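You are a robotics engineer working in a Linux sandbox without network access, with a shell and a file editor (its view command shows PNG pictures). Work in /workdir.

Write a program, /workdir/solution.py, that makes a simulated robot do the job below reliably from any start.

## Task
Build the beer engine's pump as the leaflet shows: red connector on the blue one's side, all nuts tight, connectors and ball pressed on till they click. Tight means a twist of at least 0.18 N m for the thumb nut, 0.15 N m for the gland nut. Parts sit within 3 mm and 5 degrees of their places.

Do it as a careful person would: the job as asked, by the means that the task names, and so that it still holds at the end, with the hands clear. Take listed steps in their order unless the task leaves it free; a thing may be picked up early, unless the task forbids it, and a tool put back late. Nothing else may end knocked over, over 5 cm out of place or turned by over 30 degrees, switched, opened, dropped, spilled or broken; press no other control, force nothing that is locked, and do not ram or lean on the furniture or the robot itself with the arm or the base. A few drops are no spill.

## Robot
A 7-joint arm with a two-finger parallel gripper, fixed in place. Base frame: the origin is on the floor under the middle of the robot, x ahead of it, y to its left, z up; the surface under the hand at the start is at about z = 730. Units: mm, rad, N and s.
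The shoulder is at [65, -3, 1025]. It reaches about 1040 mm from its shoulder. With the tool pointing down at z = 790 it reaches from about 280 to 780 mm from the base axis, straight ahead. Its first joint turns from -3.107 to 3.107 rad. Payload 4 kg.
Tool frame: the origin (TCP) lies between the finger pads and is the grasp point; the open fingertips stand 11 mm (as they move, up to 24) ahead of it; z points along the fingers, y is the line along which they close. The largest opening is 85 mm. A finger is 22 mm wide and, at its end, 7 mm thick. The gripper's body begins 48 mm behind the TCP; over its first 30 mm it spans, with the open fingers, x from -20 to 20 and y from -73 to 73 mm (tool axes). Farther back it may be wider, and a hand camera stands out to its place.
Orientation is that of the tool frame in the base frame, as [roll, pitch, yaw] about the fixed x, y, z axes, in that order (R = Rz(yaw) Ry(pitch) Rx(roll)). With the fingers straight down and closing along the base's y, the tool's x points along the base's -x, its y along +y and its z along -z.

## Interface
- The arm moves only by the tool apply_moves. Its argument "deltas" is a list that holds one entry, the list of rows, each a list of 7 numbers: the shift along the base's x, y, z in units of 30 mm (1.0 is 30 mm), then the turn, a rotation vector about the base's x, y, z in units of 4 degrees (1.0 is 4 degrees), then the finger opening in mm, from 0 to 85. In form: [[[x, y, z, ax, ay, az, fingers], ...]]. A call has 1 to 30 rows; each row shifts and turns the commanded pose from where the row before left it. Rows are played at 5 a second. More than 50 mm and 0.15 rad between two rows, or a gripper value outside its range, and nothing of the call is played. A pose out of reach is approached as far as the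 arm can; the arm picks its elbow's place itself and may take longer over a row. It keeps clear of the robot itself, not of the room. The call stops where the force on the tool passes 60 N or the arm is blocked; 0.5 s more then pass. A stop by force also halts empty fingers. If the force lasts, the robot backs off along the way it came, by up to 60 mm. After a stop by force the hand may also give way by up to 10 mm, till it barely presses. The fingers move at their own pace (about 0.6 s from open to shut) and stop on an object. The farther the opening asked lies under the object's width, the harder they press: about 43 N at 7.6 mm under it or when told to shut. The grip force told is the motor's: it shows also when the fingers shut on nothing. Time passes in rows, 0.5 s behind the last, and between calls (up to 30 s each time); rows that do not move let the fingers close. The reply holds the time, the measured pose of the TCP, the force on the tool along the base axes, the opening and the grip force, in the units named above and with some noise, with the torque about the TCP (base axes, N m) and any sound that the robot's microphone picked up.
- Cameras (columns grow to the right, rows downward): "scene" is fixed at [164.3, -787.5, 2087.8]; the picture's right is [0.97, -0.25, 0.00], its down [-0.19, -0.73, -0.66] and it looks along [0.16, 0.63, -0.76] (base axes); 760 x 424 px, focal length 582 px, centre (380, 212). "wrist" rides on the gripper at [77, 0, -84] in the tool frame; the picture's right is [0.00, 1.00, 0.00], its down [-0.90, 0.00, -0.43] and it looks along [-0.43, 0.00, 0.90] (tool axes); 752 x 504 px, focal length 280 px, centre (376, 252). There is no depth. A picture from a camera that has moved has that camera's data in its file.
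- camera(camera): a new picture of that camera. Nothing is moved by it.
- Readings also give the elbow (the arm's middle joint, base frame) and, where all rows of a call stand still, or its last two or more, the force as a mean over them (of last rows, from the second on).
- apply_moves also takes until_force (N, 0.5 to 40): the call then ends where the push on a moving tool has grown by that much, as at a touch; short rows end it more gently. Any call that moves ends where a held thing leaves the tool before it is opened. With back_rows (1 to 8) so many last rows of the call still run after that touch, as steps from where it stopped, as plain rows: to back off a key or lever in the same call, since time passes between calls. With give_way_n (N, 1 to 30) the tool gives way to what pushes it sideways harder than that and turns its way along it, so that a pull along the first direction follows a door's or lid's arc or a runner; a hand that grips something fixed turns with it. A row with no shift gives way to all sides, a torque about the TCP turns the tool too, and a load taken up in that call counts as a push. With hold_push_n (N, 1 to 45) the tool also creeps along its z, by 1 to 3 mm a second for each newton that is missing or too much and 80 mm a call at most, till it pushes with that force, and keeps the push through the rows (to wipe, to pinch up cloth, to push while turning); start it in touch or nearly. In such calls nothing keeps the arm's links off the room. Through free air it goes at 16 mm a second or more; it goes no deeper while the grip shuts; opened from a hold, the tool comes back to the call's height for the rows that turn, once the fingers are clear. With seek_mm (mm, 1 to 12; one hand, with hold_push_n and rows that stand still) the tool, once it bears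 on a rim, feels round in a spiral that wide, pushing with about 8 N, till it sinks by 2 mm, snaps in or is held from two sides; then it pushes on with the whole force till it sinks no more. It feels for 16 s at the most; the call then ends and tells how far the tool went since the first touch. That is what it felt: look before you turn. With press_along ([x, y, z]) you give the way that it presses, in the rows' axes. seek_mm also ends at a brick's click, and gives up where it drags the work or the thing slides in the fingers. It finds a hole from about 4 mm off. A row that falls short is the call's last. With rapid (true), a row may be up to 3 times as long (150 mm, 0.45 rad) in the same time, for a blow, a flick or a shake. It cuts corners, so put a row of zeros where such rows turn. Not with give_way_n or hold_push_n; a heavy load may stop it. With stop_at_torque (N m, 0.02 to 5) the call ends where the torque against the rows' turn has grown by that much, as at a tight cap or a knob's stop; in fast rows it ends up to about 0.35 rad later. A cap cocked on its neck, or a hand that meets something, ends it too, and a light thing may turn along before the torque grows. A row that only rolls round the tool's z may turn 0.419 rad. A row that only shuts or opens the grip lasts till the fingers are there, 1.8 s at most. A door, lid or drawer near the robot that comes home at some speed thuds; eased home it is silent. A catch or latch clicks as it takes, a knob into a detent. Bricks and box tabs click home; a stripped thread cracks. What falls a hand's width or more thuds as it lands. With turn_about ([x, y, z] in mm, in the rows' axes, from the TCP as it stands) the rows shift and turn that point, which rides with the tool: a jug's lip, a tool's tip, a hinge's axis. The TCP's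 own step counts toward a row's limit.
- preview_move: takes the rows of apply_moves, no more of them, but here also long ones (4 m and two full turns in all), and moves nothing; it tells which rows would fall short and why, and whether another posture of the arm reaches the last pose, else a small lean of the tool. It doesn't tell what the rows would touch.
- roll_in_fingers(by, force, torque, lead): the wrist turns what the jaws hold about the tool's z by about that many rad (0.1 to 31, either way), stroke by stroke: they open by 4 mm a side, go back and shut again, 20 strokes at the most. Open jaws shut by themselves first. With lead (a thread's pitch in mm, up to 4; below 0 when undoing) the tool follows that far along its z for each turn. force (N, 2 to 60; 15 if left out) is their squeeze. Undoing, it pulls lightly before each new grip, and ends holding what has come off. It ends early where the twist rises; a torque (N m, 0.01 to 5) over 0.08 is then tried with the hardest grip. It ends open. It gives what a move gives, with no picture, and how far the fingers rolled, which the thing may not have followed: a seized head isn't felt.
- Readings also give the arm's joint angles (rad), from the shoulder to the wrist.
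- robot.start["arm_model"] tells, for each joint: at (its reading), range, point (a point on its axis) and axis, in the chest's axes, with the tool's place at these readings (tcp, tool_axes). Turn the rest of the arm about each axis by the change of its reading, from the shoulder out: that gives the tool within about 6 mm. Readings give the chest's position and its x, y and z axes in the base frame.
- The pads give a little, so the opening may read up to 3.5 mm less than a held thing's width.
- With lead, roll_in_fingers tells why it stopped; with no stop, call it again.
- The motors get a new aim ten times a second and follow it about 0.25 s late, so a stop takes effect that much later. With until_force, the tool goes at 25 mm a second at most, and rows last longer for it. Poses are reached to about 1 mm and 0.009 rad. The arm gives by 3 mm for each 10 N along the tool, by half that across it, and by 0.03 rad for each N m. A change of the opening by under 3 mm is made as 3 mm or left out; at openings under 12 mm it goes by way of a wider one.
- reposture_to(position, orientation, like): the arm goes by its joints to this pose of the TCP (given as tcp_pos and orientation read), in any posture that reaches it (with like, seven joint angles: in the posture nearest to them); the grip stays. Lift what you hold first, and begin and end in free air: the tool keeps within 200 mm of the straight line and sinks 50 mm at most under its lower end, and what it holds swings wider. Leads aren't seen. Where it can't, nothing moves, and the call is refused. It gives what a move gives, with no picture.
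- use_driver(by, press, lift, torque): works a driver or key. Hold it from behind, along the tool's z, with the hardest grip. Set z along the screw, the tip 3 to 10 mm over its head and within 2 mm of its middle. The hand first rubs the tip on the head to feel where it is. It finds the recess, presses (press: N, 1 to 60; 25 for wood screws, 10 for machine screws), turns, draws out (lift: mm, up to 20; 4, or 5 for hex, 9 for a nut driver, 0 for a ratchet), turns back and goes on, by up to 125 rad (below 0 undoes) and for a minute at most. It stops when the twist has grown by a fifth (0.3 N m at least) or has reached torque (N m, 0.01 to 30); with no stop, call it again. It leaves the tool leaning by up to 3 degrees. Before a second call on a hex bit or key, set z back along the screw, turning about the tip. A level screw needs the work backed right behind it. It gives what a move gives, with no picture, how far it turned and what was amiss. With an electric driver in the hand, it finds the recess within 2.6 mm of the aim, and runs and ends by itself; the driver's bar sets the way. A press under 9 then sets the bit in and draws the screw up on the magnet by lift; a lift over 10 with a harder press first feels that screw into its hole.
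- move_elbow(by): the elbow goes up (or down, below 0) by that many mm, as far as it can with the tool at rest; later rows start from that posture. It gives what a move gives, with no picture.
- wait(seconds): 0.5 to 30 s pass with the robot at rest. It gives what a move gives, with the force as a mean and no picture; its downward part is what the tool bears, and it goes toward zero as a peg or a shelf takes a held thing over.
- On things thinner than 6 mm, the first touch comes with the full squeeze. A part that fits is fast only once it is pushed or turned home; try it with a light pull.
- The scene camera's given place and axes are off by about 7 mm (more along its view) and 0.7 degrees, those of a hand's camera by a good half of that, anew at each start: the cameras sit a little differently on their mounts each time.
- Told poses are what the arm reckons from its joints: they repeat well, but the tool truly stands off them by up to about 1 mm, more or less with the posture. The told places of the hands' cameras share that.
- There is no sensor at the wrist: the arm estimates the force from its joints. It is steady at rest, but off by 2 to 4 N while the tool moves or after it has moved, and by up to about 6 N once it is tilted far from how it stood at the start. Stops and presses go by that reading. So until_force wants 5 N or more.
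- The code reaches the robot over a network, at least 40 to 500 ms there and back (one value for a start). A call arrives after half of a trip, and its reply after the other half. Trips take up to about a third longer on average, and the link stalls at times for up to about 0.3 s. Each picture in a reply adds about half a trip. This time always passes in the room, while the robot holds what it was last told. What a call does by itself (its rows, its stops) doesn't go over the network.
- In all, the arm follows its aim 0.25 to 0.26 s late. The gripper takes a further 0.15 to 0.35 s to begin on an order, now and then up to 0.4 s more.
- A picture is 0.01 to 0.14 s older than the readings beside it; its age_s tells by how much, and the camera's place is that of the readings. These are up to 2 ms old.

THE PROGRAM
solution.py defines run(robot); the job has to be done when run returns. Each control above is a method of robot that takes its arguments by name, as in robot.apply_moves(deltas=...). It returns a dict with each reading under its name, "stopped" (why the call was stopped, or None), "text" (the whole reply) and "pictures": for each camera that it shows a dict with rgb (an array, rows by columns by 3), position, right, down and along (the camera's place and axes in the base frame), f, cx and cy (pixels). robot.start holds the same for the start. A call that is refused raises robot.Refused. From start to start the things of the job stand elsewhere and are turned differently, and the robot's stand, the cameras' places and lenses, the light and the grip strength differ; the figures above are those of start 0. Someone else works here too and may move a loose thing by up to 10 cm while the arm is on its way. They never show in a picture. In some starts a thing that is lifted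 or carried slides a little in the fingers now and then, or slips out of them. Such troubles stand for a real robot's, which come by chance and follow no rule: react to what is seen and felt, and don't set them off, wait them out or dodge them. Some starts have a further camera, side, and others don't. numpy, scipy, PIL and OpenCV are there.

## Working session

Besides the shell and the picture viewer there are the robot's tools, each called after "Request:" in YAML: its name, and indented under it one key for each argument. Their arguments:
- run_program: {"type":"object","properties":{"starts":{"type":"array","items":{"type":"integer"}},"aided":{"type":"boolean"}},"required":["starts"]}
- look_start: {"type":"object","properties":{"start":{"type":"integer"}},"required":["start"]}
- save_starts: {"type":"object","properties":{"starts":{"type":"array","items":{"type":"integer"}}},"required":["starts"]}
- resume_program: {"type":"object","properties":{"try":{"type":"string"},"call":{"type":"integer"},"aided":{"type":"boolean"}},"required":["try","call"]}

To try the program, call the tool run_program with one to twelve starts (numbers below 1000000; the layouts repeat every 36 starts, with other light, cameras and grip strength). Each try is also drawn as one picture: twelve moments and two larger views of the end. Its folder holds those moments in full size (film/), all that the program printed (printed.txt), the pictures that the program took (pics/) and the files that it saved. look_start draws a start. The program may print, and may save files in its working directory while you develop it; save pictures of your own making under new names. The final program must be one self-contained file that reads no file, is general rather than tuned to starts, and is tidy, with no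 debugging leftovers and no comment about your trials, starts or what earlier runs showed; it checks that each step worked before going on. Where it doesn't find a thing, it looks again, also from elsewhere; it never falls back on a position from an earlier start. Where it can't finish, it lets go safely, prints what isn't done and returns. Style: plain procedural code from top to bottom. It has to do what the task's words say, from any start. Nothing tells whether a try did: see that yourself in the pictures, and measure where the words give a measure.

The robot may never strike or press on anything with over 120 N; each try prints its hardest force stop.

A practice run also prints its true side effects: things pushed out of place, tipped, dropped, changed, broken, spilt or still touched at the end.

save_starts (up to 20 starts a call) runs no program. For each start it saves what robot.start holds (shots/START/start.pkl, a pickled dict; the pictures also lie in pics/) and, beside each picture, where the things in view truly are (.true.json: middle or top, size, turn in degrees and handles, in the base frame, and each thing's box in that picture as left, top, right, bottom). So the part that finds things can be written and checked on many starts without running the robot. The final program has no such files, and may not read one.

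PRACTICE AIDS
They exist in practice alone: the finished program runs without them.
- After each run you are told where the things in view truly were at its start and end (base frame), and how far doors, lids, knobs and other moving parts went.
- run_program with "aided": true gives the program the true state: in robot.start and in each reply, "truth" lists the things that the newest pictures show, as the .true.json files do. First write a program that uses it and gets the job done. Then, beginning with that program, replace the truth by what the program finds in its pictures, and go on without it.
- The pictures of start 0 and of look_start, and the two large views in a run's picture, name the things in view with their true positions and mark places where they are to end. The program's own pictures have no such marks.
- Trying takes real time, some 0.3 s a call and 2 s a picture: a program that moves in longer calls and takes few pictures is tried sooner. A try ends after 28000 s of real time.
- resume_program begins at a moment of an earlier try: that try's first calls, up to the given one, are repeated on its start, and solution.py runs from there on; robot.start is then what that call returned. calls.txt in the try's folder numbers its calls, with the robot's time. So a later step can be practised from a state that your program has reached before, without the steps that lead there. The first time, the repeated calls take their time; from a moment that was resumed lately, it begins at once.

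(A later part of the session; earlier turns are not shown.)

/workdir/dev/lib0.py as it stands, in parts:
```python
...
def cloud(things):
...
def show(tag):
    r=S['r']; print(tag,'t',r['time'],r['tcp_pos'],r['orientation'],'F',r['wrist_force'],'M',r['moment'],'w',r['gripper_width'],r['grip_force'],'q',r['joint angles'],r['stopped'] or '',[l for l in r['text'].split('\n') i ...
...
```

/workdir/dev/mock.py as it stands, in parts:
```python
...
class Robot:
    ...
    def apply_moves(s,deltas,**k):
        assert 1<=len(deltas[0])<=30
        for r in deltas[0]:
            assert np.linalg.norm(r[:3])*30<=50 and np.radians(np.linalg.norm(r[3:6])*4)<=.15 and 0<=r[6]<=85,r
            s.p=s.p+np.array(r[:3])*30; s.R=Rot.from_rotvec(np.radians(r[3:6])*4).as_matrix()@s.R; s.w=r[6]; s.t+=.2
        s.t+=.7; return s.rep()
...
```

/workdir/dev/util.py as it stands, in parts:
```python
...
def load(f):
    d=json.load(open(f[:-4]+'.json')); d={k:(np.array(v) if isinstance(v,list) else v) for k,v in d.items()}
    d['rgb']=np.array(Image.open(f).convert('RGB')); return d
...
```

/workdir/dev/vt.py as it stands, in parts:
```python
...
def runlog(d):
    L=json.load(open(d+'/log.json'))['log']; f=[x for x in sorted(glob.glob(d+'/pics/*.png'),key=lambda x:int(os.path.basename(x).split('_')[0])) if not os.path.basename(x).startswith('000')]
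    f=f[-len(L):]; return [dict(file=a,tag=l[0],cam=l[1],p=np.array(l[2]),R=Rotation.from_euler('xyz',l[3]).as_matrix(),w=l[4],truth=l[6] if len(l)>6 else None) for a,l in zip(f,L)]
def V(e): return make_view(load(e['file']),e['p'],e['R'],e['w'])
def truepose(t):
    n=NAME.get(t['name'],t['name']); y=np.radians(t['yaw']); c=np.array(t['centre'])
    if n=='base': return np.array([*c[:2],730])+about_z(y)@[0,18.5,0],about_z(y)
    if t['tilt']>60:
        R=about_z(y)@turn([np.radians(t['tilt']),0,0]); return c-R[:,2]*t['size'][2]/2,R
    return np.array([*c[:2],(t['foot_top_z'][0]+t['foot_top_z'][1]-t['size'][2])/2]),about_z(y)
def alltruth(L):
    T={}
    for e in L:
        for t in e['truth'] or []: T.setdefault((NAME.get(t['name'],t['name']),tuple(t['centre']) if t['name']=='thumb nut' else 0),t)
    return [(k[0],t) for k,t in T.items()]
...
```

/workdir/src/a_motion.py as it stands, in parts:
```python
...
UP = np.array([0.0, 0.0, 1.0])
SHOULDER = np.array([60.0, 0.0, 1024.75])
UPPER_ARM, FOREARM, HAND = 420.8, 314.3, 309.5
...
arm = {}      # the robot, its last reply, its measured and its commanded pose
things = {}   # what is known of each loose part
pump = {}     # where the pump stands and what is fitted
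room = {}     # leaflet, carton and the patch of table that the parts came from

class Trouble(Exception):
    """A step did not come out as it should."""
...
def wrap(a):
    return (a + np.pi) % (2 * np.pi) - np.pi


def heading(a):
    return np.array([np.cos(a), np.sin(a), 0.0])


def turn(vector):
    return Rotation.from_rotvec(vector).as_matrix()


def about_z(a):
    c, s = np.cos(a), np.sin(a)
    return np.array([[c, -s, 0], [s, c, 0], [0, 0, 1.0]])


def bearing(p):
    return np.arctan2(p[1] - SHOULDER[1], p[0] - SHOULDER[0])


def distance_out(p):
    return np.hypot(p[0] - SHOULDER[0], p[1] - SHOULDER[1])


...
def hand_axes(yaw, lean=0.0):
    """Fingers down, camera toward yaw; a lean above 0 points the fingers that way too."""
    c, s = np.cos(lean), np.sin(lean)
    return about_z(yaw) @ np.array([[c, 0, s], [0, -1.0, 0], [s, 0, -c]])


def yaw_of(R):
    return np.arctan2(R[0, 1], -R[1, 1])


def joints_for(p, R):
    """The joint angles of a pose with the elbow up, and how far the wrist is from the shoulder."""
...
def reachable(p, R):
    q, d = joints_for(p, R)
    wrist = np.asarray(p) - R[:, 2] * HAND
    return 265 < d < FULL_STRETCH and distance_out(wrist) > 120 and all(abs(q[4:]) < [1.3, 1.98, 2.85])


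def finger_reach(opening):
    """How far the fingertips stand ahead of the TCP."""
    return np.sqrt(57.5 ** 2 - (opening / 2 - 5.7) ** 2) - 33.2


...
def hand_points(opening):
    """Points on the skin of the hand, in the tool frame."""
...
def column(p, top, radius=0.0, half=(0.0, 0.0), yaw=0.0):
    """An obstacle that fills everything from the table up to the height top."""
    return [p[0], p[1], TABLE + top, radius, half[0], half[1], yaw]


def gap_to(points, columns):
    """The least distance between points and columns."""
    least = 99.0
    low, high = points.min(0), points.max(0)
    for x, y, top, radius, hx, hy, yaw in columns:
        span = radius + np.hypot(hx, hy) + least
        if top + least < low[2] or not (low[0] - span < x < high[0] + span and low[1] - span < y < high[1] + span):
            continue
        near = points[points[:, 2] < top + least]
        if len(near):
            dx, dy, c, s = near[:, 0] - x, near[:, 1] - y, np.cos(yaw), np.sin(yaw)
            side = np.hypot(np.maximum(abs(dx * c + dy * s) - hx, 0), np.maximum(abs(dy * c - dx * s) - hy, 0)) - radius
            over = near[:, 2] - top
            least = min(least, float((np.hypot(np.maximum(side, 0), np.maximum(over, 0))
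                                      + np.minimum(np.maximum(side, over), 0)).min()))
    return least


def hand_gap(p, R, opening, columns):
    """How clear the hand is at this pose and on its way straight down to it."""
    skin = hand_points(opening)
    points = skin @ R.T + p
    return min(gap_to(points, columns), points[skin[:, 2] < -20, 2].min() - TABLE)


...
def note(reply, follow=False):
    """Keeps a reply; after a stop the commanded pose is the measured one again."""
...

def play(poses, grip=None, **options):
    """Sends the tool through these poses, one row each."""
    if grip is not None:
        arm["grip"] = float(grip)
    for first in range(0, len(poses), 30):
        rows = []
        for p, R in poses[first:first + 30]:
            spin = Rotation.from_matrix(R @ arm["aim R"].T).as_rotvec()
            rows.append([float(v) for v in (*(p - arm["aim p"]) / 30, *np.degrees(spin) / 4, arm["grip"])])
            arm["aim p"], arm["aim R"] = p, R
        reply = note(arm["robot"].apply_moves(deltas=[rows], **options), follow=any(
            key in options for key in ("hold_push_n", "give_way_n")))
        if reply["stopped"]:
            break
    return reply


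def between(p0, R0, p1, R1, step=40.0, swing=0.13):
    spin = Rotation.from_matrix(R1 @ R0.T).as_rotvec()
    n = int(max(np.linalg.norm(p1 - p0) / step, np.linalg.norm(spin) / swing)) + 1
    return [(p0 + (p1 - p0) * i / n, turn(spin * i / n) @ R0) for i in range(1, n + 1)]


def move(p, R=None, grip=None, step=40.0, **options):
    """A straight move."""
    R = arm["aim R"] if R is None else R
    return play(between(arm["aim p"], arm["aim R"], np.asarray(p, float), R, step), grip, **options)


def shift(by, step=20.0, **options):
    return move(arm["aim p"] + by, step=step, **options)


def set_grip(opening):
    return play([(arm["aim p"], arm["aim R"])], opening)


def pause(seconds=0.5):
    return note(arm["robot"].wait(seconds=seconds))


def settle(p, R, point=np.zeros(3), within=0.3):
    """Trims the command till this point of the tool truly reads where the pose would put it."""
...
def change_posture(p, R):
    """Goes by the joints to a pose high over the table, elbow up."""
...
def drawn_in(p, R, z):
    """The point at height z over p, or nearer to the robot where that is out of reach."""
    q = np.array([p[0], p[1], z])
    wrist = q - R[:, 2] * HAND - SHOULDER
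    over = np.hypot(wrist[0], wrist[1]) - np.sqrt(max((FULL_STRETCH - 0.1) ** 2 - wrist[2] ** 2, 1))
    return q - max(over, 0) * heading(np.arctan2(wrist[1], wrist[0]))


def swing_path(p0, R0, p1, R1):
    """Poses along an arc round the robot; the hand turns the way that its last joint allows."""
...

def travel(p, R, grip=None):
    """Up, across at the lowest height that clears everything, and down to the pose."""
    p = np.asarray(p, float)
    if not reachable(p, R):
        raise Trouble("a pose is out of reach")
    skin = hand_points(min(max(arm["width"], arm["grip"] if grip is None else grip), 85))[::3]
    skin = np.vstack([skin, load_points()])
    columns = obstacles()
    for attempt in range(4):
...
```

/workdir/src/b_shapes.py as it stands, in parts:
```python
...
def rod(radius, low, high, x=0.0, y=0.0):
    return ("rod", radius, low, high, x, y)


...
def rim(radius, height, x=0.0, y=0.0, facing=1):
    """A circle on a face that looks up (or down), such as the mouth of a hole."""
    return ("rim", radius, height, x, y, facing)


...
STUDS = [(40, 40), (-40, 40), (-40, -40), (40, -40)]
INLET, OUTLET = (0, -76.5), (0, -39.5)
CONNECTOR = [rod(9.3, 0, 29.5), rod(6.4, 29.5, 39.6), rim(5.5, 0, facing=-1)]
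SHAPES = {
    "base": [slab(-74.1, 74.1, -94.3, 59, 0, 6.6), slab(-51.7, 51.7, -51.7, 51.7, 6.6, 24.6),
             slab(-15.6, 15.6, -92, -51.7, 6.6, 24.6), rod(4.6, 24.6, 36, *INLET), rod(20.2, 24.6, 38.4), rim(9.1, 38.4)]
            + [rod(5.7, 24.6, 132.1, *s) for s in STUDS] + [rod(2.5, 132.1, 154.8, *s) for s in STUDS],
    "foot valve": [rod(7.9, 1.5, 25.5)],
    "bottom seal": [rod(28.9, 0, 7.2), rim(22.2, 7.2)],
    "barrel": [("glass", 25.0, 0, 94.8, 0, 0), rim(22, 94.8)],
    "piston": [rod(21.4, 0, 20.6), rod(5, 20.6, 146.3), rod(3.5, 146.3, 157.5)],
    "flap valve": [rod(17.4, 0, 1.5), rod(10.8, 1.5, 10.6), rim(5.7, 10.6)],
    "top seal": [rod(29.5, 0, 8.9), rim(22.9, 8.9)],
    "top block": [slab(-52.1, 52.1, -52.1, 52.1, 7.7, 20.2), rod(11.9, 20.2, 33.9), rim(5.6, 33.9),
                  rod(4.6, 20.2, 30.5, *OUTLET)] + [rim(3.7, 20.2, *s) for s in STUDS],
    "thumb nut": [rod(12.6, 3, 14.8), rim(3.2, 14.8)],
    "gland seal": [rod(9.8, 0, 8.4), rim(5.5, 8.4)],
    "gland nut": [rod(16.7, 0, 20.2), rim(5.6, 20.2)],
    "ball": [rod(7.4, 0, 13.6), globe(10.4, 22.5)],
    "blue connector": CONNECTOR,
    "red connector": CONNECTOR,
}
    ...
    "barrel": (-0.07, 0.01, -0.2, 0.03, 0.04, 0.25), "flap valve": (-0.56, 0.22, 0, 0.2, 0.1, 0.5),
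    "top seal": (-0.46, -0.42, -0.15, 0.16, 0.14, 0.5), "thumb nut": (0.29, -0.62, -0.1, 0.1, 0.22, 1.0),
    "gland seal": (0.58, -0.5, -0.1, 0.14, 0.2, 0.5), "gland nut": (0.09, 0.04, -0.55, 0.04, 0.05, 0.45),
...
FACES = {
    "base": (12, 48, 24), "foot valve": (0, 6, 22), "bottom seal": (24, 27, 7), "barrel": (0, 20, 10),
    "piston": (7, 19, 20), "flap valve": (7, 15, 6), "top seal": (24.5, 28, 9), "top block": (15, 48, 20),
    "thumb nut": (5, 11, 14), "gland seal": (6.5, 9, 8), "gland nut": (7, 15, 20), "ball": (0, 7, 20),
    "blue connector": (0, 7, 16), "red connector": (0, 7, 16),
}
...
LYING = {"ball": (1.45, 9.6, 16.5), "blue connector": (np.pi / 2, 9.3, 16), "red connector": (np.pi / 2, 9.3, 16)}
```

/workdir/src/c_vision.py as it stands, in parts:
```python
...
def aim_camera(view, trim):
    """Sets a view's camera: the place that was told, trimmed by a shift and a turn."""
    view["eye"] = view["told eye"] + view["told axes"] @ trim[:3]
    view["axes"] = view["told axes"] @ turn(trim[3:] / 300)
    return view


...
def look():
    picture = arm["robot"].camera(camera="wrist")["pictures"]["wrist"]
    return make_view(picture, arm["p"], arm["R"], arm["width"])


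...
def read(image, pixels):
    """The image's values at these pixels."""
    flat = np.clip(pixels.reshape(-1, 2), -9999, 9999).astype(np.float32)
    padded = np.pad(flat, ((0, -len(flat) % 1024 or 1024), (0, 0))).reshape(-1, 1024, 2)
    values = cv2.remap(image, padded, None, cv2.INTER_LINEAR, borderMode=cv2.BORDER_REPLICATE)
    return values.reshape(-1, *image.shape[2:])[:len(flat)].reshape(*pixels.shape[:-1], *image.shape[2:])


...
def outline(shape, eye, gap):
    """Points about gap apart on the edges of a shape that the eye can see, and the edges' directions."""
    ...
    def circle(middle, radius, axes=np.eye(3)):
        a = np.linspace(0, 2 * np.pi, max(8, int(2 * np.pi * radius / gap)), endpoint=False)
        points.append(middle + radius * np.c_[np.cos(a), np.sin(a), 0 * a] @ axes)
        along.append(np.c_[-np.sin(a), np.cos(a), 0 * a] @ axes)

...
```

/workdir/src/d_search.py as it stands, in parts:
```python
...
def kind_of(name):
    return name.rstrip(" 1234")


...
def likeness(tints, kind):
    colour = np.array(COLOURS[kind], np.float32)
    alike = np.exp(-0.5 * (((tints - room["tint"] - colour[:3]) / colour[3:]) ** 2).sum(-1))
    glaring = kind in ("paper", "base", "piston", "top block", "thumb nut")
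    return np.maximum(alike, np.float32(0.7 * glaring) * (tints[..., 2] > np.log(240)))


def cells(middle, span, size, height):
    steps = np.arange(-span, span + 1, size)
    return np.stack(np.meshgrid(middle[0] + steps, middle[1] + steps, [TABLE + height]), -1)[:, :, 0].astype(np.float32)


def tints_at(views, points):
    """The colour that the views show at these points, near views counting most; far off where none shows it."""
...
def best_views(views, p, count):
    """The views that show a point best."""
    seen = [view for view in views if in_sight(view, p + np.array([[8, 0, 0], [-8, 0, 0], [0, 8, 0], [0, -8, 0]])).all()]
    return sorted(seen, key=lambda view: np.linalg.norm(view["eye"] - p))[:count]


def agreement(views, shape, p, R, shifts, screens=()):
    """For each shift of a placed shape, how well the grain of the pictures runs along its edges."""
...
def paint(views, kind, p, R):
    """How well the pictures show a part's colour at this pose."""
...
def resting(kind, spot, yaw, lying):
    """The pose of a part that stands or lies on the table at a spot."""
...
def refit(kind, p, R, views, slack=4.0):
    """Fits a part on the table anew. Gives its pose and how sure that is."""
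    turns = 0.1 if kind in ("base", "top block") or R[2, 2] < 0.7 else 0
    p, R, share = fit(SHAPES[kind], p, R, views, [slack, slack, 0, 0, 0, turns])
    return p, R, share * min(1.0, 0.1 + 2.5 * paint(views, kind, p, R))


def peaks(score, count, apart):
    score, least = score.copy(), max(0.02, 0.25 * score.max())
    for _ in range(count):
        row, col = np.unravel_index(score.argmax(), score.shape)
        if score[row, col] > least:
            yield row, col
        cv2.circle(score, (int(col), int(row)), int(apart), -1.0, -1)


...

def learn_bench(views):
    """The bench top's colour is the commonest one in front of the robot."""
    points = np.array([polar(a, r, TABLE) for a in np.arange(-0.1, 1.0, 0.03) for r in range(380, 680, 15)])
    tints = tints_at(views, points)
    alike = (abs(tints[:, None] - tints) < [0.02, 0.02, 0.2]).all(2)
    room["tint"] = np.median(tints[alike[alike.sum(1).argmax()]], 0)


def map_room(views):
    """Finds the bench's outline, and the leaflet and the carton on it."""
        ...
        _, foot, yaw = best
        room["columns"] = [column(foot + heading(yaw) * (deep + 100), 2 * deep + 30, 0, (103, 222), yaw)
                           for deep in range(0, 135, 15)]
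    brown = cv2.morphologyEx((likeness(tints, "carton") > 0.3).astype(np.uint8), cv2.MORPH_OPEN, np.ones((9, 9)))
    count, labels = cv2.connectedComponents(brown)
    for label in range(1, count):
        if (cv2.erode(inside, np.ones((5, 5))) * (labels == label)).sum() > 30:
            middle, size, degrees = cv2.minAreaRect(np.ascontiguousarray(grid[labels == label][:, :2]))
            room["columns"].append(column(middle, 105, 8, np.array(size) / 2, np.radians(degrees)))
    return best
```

View /tmp/a.png

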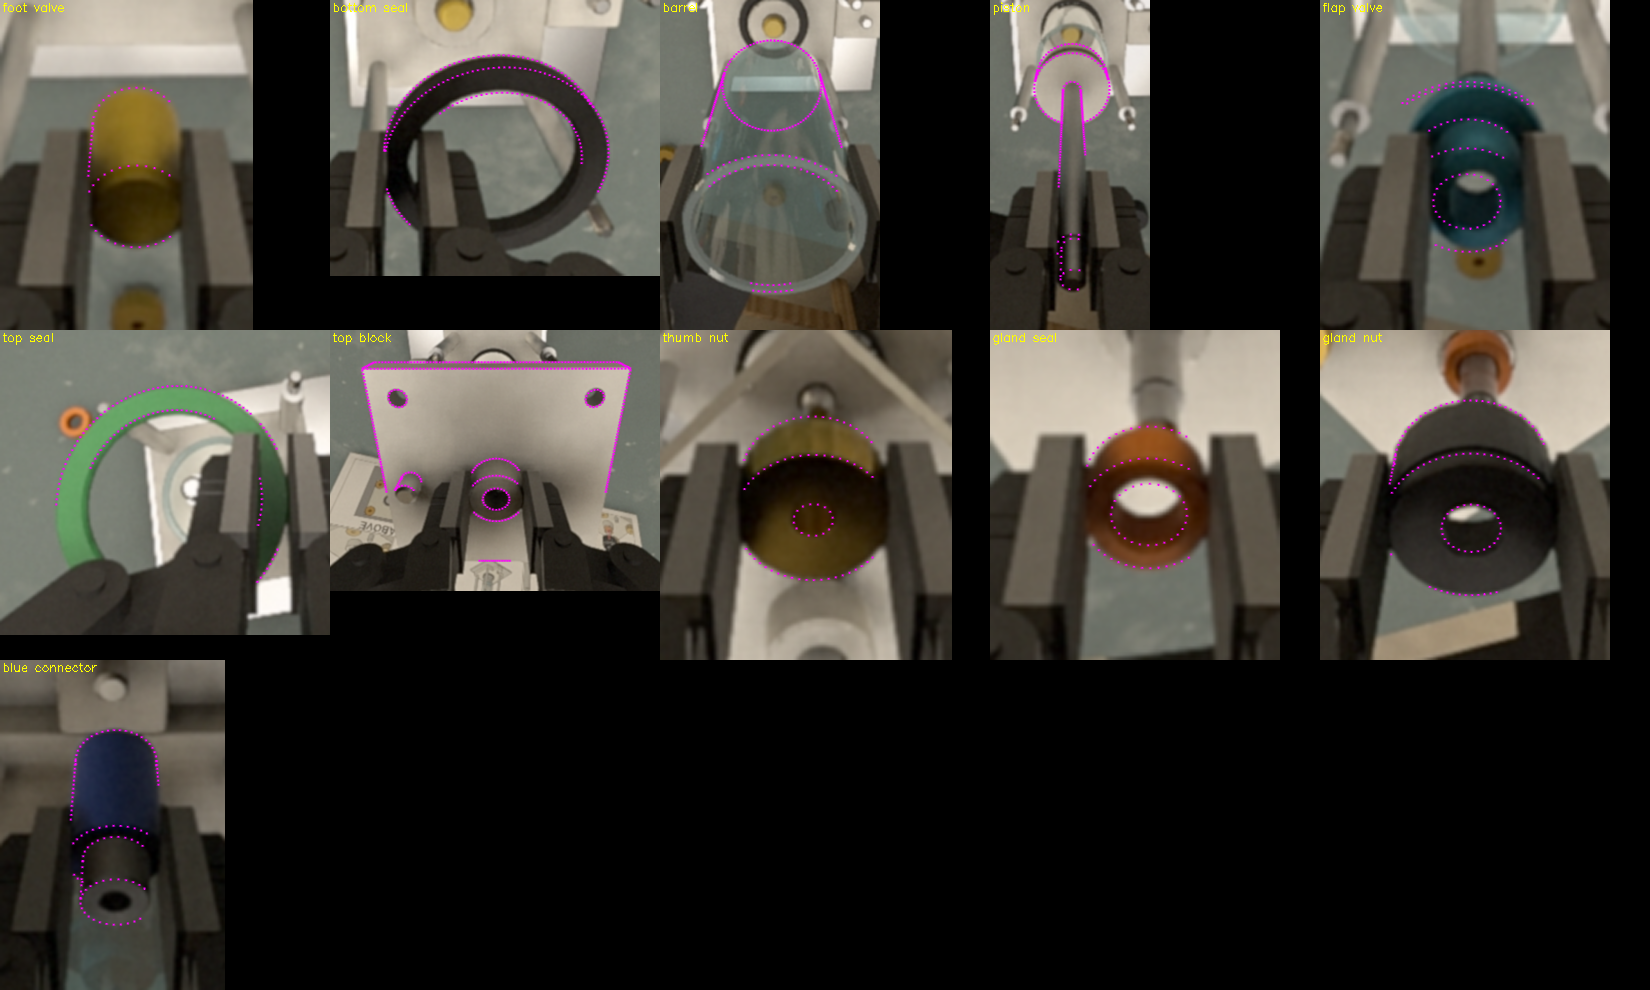

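```bash
cd /workdir && python - <<'E'
s=open('src/a_motion.py').read()
a=s.index('def play('); b=s.index('def between(')
s=s[:a]+'''def play(poses, grip=None, **options):
    """Sends the tool through these poses, one row each."""
    if grip is not None:
        arm["grip"] = float(grip)
    while poses:
        batch, poses, rows = poses[:30], poses[30:], []
        for p, R in batch:
            spin = Rotation.from_matrix(R @ arm["aim R"].T).as_rotvec()
            rows.append([float(v) for v in (*(p - arm["aim p"]) / 30, *np.degrees(spin) / 4, arm["grip"])])
            arm["aim p"], arm["aim R"] = p, R
        stop = note(arm["robot"].apply_moves(deltas=[rows], **options), "hold_push_n" in options)["stopped"]
        if stop and "left the tool" in stop and arm["held"]:
            check_hold(look())
            if "hold_push_n" not in options:
                done = np.argmin([np.linalg.norm(p - arm["p"]) + 200 * np.linalg.norm(R - arm["R"]) for p, R in batch])
                poses = between(arm["p"], arm["R"], *batch[done]) + batch[done + 1:] + poses
        elif stop:
            return stop
    return None


'''+s[b:]
a=s.index('def travel(')
s=s[:a]+'''def upright_path(p, R, z0, z1):
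    """Poses straight over p from one height to another, as far as the arm reaches."""
    return [(drawn_in(p, R, z), R) for z in np.linspace(z0, z1, int(abs(z1 - z0) / 28) + 2)[1:]]


def rise(by):
    play(upright_path(arm["aim p"], arm["aim R"], arm["aim p"][2], arm["aim p"][2] + by))


def travel(p, R, grip=None):
    """Up, across at the lowest height that clears everything, and down to the pose."""
    if not reachable(p, R):
        raise Trouble("a pose is out of reach")
    skin = hand_points(min(max(arm["width"], arm["grip"] if grip is None else grip), 85))[::3]
    skin = np.vstack([skin, load_points()])
    columns = obstacles()
    for attempt in range(4):
        p0, R0 = arm["aim p"], arm["aim R"]
        least = TABLE + (40 if np.linalg.norm((p - p0)[:2]) > 120 else 10)
        for z in np.arange(min(p0[2], p[2]), TABLE + 470, 15.0):
            start, end = drawn_in(p0, R0, max(p0[2], z)), drawn_in(p, R, max(p[2], z))
            path = swing_path(start, R0, end, R)
            clouds = (skin @ Q.T + q for q, Q in path)
            if (all(265 < joints_for(*pose)[1] for pose in path)
                    and all(cloud[:, 2].min() > least and gap_to(cloud, columns) > 18 for cloud in clouds)):
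                break
        poses = upright_path(p0, R0, p0[2], start[2]) if start[2] > p0[2] + 0.1 else []
        for pose in path:
            poses += between(*(poses[-1] if poses else (p0, R0)), *pose, 49, 0.148)
        if attempt == 2:
            rise(max(TABLE + 330 + skin[:, 2].max() - p0[2], 1))
            end = drawn_in(p, R, max(p[2], arm["aim p"][2]))
            change_posture(end, R)
        else:
            stop = play(poses, grip)
            if stop and np.linalg.norm(arm["force"]) > 25:
                raise Trouble("the arm met something on its way")
        if np.linalg.norm(arm["p"] - end) < 3.5 and np.linalg.norm(arm["R"] - R) < 0.03:
            break
        arm["aim p"], arm["aim R"] = arm["p"], arm["R"]
    else:
        raise Trouble("the arm did not get to a pose")
    sag = SHOULDER[2] + UPPER_ARM * np.cos(joints_for(end, R)[0][1]) - arm["reply"]["elbow"][2]
    if sag > 25:
        note(arm["robot"].move_elbow(by=float(sag)))
    if end[2] > p[2] + 0.1 and play(upright_path(p, R, end[2], p[2])):
        raise Trouble("the hand was stopped on its way down")
'''
s=s.replace('''things = {}   # what is known of each loose part
pump = {}     # where the pump stands and what is fitted
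room = {}     # leaflet, carton and the patch of table that the parts came from''','''things = {}   # the pose of each loose part
pump = {}     # where the pump stands and what is fitted to it
room = {}     # the bench's colour and outline, the leaflet and the carton''')
open('src/a_motion.py','w').write(s)

s=open('src/b_shapes.py').read()
s=s.replace('"thumb nut": (0.29, -0.62, -0.1, 0.1, 0.22, 1.0)','"thumb nut": (0.26, -0.52, -0.1, 0.12, 0.26, 1.0)')
s+='''# How a standing part is taken: the fingertips' height over its bottom, the opening before, the opening asked,
# the width that the jaws then read, and how far beside its axis they close.
GRIPS = {
    "base": (28, 58, 0, 41, 0), "foot valve": (18, 32, 0, 16, 0), "bottom seal": (2, 74, 54, 55, 0),
    "barrel": (65, 70, 0, 50.5, 0), "piston": (122, 34, 0, 10, 0), "flap valve": (4.5, 36, 17, 18, 0),
    "top seal": (2.5, 76, 55, 56, 0), "top block": (24, 44, 0, 24, 0), "thumb nut": (7.5, 44, 0, 25.5, 0),
    "gland seal": (2, 36, 17, 18, 0), "gland nut": (9, 52, 0, 34.5, 0), "ball": (15, 38, 0, 20.5, 0),
    "blue connector": (18, 38, 0, 18.5, 0), "red connector": (18, 38, 0, 18.5, 0),
}
'''
open('src/b_shapes.py','w').write(s)

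s=open('src/d_search.py').read()
a=s.index('def peaks('); b=s.index('def learn_bench')
s=s[:a]+'''def sure_enough(kind, sure):
    return sure > {"barrel": 0.33, "ball": 0.5}.get(kind, 0.42)


def search(name, views, middle, span, layers=None):
    """Where the views show this part within span of middle. Gives its pose and how sure that is."""
    kind = kind_of(name)
    inner, outer, height = FACES[kind]
    height = 10 if height < 15 or kind in LYING else 20
    layers = {} if layers is None else layers
    if height not in layers:
        layers[height] = tints_at(views, cells(middle, span, 2.5, height))
    grid = cells(middle, span, 2.5, 0)
    big = kind in ("base", "top block")
    out = np.linalg.norm(cells([0, 0], 125 if big else 50, 2.5, 0)[..., :2], axis=2)
    face, around = (out >= inner - 1) & (out <= outer + 1), abs(out - (2.3 * outer if big else outer + 16)) < 4
    score = cv2.filter2D(likeness(layers[height], kind), -1, face / face.sum() - around / around.sum())
    score *= np.sqrt(np.maximum(cv2.filter2D(likeness(layers[height], "bench"), -1, around / around.sum()), 0))
    score *= cv2.fillConvexPoly(np.zeros(score.shape, np.uint8), ((room["outline"] - grid[0, 0, :2]) / 2.5).astype(np.int32), 1)
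    shifts = cells([0, 0], 18 if big else 10, 3 if big else 2, -TABLE).reshape(-1, 3)
    taken, found = obstacles(name), [(None, None, 0.0)]
    while len(found) < 7 and score.max() > 0.02 and found[-1][2] < 0.66:
        row, col = np.unravel_index(score.argmax(), score.shape)
        cv2.circle(score, (int(col), int(row)), int(max(outer, 16) / 2.5), 0.0, -1)
        spot = grid[row, col].astype(float)
        if gap_to(spot[None], taken) < 3:
            continue
        near = best_views(views, spot + UP * height, 4)
        poses = [resting(kind, spot, yaw, False) for yaw in (np.arange(0, 6.28, 0.12) if big else [0])]
        poses += [resting(kind, spot, yaw, True) for yaw in np.arange(0, 6.28, 0.26) if kind in LYING]
        scores = np.array([agreement(near[:3], SHAPES[kind], p, R, shifts) for p, R in poses])
        fits = [refit(kind, poses[i][0] + shifts[scores[i].argmax()], poses[i][1], near)
                for i in np.argsort(-scores.max(1))[:5]]
        found.append(max(fits, key=lambda one: one[2]))
    return max(found, key=lambda one: one[2])


'''+s[b:]
s=s.replace('''            room["columns"].append(column(middle, 105, 8, np.array(size) / 2, np.radians(degrees)))
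    return best
''','''            room["columns"].append(column(middle, 105, 8, np.array(size) / 2, np.radians(degrees)))
''')
s=s.replace('''    p, R, share = fit(SHAPES[kind], p, R, views, [slack, slack, 0, 0, 0, turns])
''','''    p, R, share = fit(SHAPES[kind], p, R, views, [slack, slack, 0, 0, 0, turns])
    if kind == "top block":
        R = max((R @ about_z(quarter * np.pi / 2) for quarter in range(4)),
                key=lambda Q: agreement(views, [NIPPLE], p, Q, np.zeros((1, 3)))[0])
''')
open('src/d_search.py','w').write(s)
s=open('src/b_shapes.py').read()
s=s.replace('''rim(5.6, 33.9),
                  rod(4.6, 20.2, 30.5, *OUTLET)] + [rim''','''rim(5.6, 33.9), NIPPLE]
                 + [rim''').replace('CONNECTOR = [','NIPPLE = rod(4.6, 20.2, 30.5, *OUTLET)\nCONNECTOR = [')
open('src/b_shapes.py','w').write(s)
E
cat > src/e_handling.py <<'E'

# ---------------------------------------------------------------- what stands where

def on_pump(x, y, height):
    return pump["p"] + pump["R"] @ [x, y, height]


def pump_parts():
    """The base and the fitted parts, each as kind, place and axes."""
    if "p" not in pump:
        return []
    return [("base", pump["p"], pump["R"])] + [(kind_of(name), on_pump(*place), pump["R"])
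                                               for name, place in pump["fitted"].items()]


def columns_of(kind, p, R):
    columns = []
    for what, *size in SHAPES[kind]:
        if what == "slab":
            top = p + R @ [np.mean(size[0:2]), np.mean(size[2:4]), size[5] + 1.5]
            half = (size[1] - size[0]) / 2, (size[3] - size[2]) / 2
            columns.append(column(top, top[2] - TABLE, 0.5, half, np.arctan2(R[1, 0], R[0, 0])))
        elif what == "globe":
            middle = p + R[:, 2] * size[1]
            columns.append(column(middle, middle[2] - TABLE + size[0], size[0]))
        elif what != "rim":
            radius, low, high, x, y = size
            a, b = p + R @ [x, y, low], p + R @ [x, y, high]
            if R[2, 2] > 0.7:
                columns.append(column(b, b[2] - TABLE + 2, radius + 0.3))
            else:
                columns.append(column((a + b) / 2, max(a[2], b[2]) - TABLE + radius, 0, ((high - low) / 2, radius),
                                      np.arctan2(R[1, 2], R[0, 2])))
    return columns


def obstacles(but=None):
    parts = pump_parts() if but != "base" else []
    parts += [(kind_of(name), *pose) for name, pose in things.items() if name not in (but, arm["held"], "base")]
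    return room["columns"] + [one for part in parts for one in columns_of(*part)]


def held_pose():
    t, Q = arm["hold"]
    return arm["p"] + arm["R"] @ t, arm["R"] @ Q


def load_points():
    """Points on the held part, in the tool frame."""
    if not arm["held"]:
        return np.zeros((0, 3))
    t, Q = arm["hold"]
    shape = SHAPES[kind_of(arm["held"])]
    return np.vstack([outline(shape, eye, 8)[0] for eye in (Q[2] * 500 + 1, -Q[2] * 500 + 1)]) @ Q.T + t


# ---------------------------------------------------------------- looking about

def viewpoint(target, distance, yaw, lean=0.0, back=0.23):
    """The pose from which the camera sees the target, back rad off the fingers' direction."""
    R = hand_axes(yaw, lean)
    return target - R @ [77 - distance * np.sin(back), 0, distance * np.cos(back) - 84], R


def look_from(poses, grip=None):
    """A view from each of these poses that can be taken up, raised where something stands in the way."""
    views = []
    for p, R in poses:
        skin, columns = np.vstack([hand_points(85 if grip is None else grip), load_points()]) @ R.T, obstacles()
        p = next((q for q in (drawn_in(p, R, p[2] + up) for up in range(0, 300, 10))
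                  if gap_to(skin + q, columns) > 20 and reachable(q, R)), None)
        if p is not None:
            try:
                travel(p, R, grip)
            except Trouble:
                if arm["held"] or np.linalg.norm(arm["force"]) > 25:
                    raise
            views.append(look())
    return views


def sweep():
    """Views of the whole bench from fairly near."""
    poses = []
    for r, lean, angles in ((660, 0.35, np.arange(1.6, -0.9, -0.3)), (430, 0.25, np.arange(-0.8, 1.6, 0.4))):
        poses += [(polar(a, r, TABLE + 240), hand_axes(a, lean)) for a in angles
                  if cv2.pointPolygonTest(room["outline"], tuple(polar(a, r + 40, 0)[:2]), False) > 0]
    return look_from(poses, 85)


def find(name):
    """Looks for a part round about its last place, then all over the bench."""
    views = []
    for span in (160, 700) if name in things else (700,):
        spot = things[name][0] if span < 700 else np.array([520.0, 200, TABLE])
        a, lean = bearing(spot), np.clip((distance_out(spot) - 550) / 500, 0, 0.6)
        views += sweep() if span == 700 else look_from(
            [viewpoint(spot, 330, a + swing, lean) for swing in (-0.6, 0.6)], 85)
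        p, R, sure = search(name, views, spot, span)
        if sure_enough(kind_of(name), sure):
            things[name] = p, R
            return
    raise Trouble("it is not to be found")


def confirm(name, views):
    """Fits a part anew to these views. Tells whether it still is about where it was."""
    kind = kind_of(name)
    p, R, sure = refit(kind, *things[name], views)
    if not sure_enough(kind, sure):
        p, R, sure = search(name, views, things[name][0], 130)
        if not sure_enough(kind, sure):
            find(name)
            return False
    same = np.linalg.norm(p - things[name][0]) < 4 and np.linalg.norm(R - things[name][1]) < 0.2
    things[name] = p, R
    return same


# ---------------------------------------------------------------- taking and setting down

ROUND = np.radians(np.arange(0, 360, 10))
FAR_LEANS = (0.0, 0.2, -0.2, 0.35, -0.35, 0.5, 0.62, 0.74, 0.85, 0.95)


def standing_hold(kind, lean, side=1):
    """Where a standing part's bottom lies in the tool frame when it is taken with this lean."""
    tip, _, _, width, beside = GRIPS[kind]
    x = -np.clip(lean / 0.3, -1, 1) * 6.6
    up = np.array([np.sin(lean), 0, -np.cos(lean)])
    return np.array([x, side * beside, finger_reach(width)]) - up * (tip + (11 - abs(x)) * abs(np.sin(lean)))


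def standing_grasps(kind, pose, lean, side=1):
    """Ways to take a standing part: the tool's pose, the opening before, the width held."""
    for yaw in ROUND + np.arctan2(pose[1][1, 0], pose[1][0, 0]):
        R = hand_axes(yaw, lean)
        yield pose[0] - R @ standing_hold(kind, lean, side), R, GRIPS[kind][1], GRIPS[kind][3]


def lying_grasp(kind, pose, lean, swing):
    """A way to take a lying part, the camera turned by swing from its top end: by its sides or by its ends."""
    p, A = pose
    by_ends = abs(np.sin(swing)) > 0.7
    length = 33 if kind == "ball" else 40
    width = length if by_ends else GRIPS[kind][3]
    point = p + A[:, 2] * (length / 2 if by_ends else 22.5 if kind == "ball" else 21)
    R = hand_axes(np.arctan2(A[1, 2], A[0, 2]) + swing, lean)
    x = -np.clip(lean / 0.6, -1, 1) * 5
    deep = (point[2] - TABLE - 1.2 - (11 - abs(x)) * abs(np.sin(lean))) / np.cos(lean)
    return point - R @ [x, 0, finger_reach(width) - deep], R, width + 18, width


def grasps(kind, pose, lean):
    if pose[1][2, 2] > 0.7:
        return list(standing_grasps(kind, pose, lean))
    return [lying_grasp(kind, pose, lean, quarter * np.pi / 2 + off) for quarter in range(4) for off in (0, 0.25, -0.25)
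            if not off or quarter % 2 == 0 and lean > 0.3]


def best_pose(choices, columns, headroom, least=2.0):
    """Of these choices (place, axes, opening, ...), the clearest one within reach, or None."""
    best, most = None, -np.inf
    for choice in choices:
        p, R, opening = choice[:3]
        if reachable(p, R) and reachable(p + UP * headroom, R):
            gap = hand_gap(p, R, opening, columns)
            worth = min(gap, 12) - abs(joints_for(p, R)[0][6])
            if gap > least and worth > most:
                best, most = choice, worth
    return best


def best_grasp(name, pose, choices):
    kind = kind_of(name)
    own = [one for one in columns_of(kind, *pose) if kind in ("base", "top block")
           and one[3] > 1 and np.hypot(one[0] - pose[0][0], one[1] - pose[0][1]) > 9]
    return best_pose(choices, obstacles(name) + own, 65 if kind in ("barrel", "piston") else 40)


def any_grasp(name):
    for lean in FAR_LEANS:
        grasp = best_grasp(name, things[name], grasps(kind_of(name), things[name], lean))
        if grasp:
            return grasp
    return None


def check_hold(view):
    """Measures how the held part sits in the fingers; it may have slid or be gone."""
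    name, (p, R) = arm["held"], held_pose()
    kind = kind_of(name)
    shape, spin = SHAPES[kind], 0.03 * (kind == "top block")
    firm = fit(shape, p, R, [view], [1.2, 1.2, 0, 0.002, 0.002, spin], reaches=(3, 2, 1.2, 1))
    shifts = np.array([[x, 0, z] for x in range(-10, 11) for z in range(-10, 11)]) @ arm["R"].T
    pads = arm["p"] + arm["R"][:, 2] * 18
    tipped = [(pads + T @ (p - pads), T @ R) for T in (turn(arm["R"][:, 1] * a) for a in np.arange(-0.32, 0.33, 0.08))]
    scores = np.array([agreement([view], shape, q, Q, shifts) for q, Q in tipped])
    i, j = np.unravel_index(scores.argmax(), scores.shape)
    slid = fit(shape, tipped[i][0] + shifts[j], tipped[i][1], [view], [2, 2, 2, 0.04, 0.04, spin], reaches=(3, 2, 1.2, 1))
    p, R, share = slid if slid[2] > firm[2] + 0.15 else firm
    if arm["width"] < arm["held width"] - 4 or arm["grip"] > 0 and paint([view], kind, p, R) < 0.05:
        things[name], arm["held"] = resting(kind, p, 0, False), None
        raise Trouble("it slipped out of the fingers")
    arm["hold"] = (p - arm["p"]) @ arm["R"], arm["R"].T @ R


def take(name, choose):
    """Looks at a part, grips it by the grasp that choose() gives, and lifts it. False where there is no grasp."""
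    kind = kind_of(name)
    for _ in range(6):
        grasp = choose()
        if grasp is None:
            return False
        p, R, opening, width = grasp
        t, Q = (things[name][0] - p) @ R, R.T @ things[name][1]
        views = look_from([(p - R[:, 2] * 125, R)], opening)
        if not confirm(name, views):
            continue
        over = max(one[2] for one in columns_of(kind, *things[name])) + finger_reach(opening) + 16 - p[2]
        travel(drawn_in(things[name][0] - R @ t, R, p[2] + min(over, 60)), R)
        views.append(look())
        if not (confirm(name, views[-1:]) and confirm(name, views)):
            continue
        R = things[name][1] @ Q.T
        p = things[name][0] - R @ t
        if move(p + UP * 3, R, step=10, until_force=12):
            rise(40)
            continue
        settle(p + UP * 3, R)
        shift(-UP * 3)
        if GRIPS[kind][2]:
            set_grip(GRIPS[kind][2] + 7)
        set_grip(GRIPS[kind][2])
        pause()
        if abs(arm["width"] - width) > 4:
            set_grip(opening)
            rise(40)
            continue
        arm["held"], arm["held width"], arm["opening"] = name, arm["width"], opening
        middle = (things[name][0] - arm["p"]) @ arm["R"]
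        arm["hold"] = np.array([middle[0], t[1], middle[2]]), Q
        if kind != "base":
            shift(UP * 20, step=7)
            check_hold(look())
        return True
    raise Trouble("it could not be gripped")


def hand_for(p, R):
    """The tool's pose that gives the held part this pose."""
    t, Q = arm["hold"]
    return p - R @ Q.T @ t, R @ Q.T


def levelled(Q):
    """Part axes, z upright, for a tool that holds the part as Q and has its camera toward the base's x."""
    A = hand_axes(0, np.arctan2(Q[0, 2], -Q[2, 2])) @ Q
    return turn(np.cross(A[:, 2], UP)) @ A


def let_go(opening, by=40):
    arm["held"] = None
    set_grip(opening)
    rise(by)


def free_spots(name, near):
    """Places on the bench with room round them, the better ones first."""
    columns = obstacles(name) + room["kept free"]
    size = max(one[3] + np.hypot(one[4], one[5]) for one in columns_of(kind_of(name), *things[name]))
    ranked = []
    for spot in (polar(a, r, TABLE) for r in range(380, 661, 20) for a in np.arange(-0.7, 1.5, 20 / r)):
        if cv2.pointPolygonTest(room["outline"], (spot[0], spot[1]), True) > size + 45:
            space = min(gap_to(spot[None], [one], 200) - 0.4 * (one[2] - TABLE) for one in columns) - size
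            if space > 10:
                ranked.append((min(space, 70) - np.linalg.norm(spot - near) / 25 - abs(distance_out(spot) - 540) / 12, spot))
    return [spot for _, spot in sorted(ranked, key=lambda one: -one[0])]


def set_down(axes, suits=lambda pose: True):
    """Sets the held part on a free spot, with one of these axes(spot), in a pose that suits."""
    name = arm["held"]
    kind, columns = kind_of(name), obstacles()
    for spot in free_spots(name, things[name][0])[:120]:
        choices = []
        for A in axes(spot):
            pose = (spot, A) if A[2, 2] > 0.7 else (spot + UP * LYING[kind][1] - A[:, 2] * LYING[kind][2], A)
            choices.append((*hand_for(*pose), arm["opening"], pose))
        choice = best_pose(choices, columns, 45, 4.0)
        if choice and suits(choice[3]):
            break
    else:
        return False
    p, R, opening, pose = choice
    travel(p + UP * 20, R)
    move(p + UP * 5, step=8, until_force=8) or shift(-UP * 6, step=1.5, until_force=6)
    things[name] = pose
    let_go(opening)
    return True


def as_held(spot):
    """The held part's axes as they were on the bench, turned every way."""
    A = things[arm["held"]][1]
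    A = levelled(arm["hold"][1]) if A[2, 2] > 0.7 else A
    return [about_z(yaw) @ A for yaw in ROUND]


def move_aside(name, suits=lambda pose: True):
    """Takes a part in any way and sets it where it suits, or at least nearer to hand."""
    if not take(name, lambda: any_grasp(name)):
        raise Trouble("the hand cannot get at it")
    if not (set_down(as_held, suits) or set_down(as_held)):
        raise Trouble("there is no room to set it down")


def raising_grasp(name, pose):
    """A slanting grasp from over a lying part's top end, from which it can be stood up."""
    choices = [lying_grasp(kind_of(name), pose, 0.9, np.pi), lying_grasp(kind_of(name), pose, -0.68, 0)]
    return best_grasp(name, pose, choices)


def stand_up(name):
    """Stands a lying part on its open end."""
    def top_to_robot(spot):
        A = things[name][1]
        return [about_z(bearing(spot) + np.pi + off - np.arctan2(A[1, 2], A[0, 2])) @ A for off in (0, 0.3, -0.3)]

    for _ in range(6):
        if things[name][1][2, 2] > 0.7:
            return
        if take(name, lambda: raising_grasp(name, things[name]) if things[name][1][2, 2] < 0.7 else None):
            upright = levelled(arm["hold"][1])
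            done = set_down(lambda spot: [about_z(yaw) @ upright for yaw in ROUND])
        elif take(name, lambda: any_grasp(name)):
            done = set_down(top_to_robot, lambda pose: raising_grasp(name, pose)) or set_down(as_held)
        else:
            raise Trouble("the hand cannot get at it")
        if not done:
            raise Trouble("there is no room to set it down")
    raise Trouble("it could not be stood up")


def take_standing(name, lean, side=1, suits=lambda grasp: True):
    """Takes a part upright with this lean; first stands it up or brings it nearer where that is needed."""
    def grasp_at(pose):
        choices = [one for one in standing_grasps(kind_of(name), pose, lean, side) if suits((pose, one))]
        return best_grasp(name, pose, choices) if pose[1][2, 2] > 0.7 else None

    if name not in things:
        find(name)
    for _ in range(4):
        stand_up(name)
        if take(name, lambda: grasp_at(things[name])):
            return
        if things[name][1][2, 2] > 0.7:
            move_aside(name, grasp_at)
    raise Trouble("no grasp for it was found")
E
python - <<'E'
s=open('/workdir/src/a_motion.py').read()
s=s.replace('''def gap_to(points, columns):
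    """The least distance between points and columns."""
    least = 99.0
''','''def gap_to(points, columns, least=40.0):
    """The least distance between points and columns, up to least."""
''')
open('/workdir/src/a_motion.py','w').write(s)
E
cat > src/f_steps.py <<'E'

# ---------------------------------------------------------------- the pump

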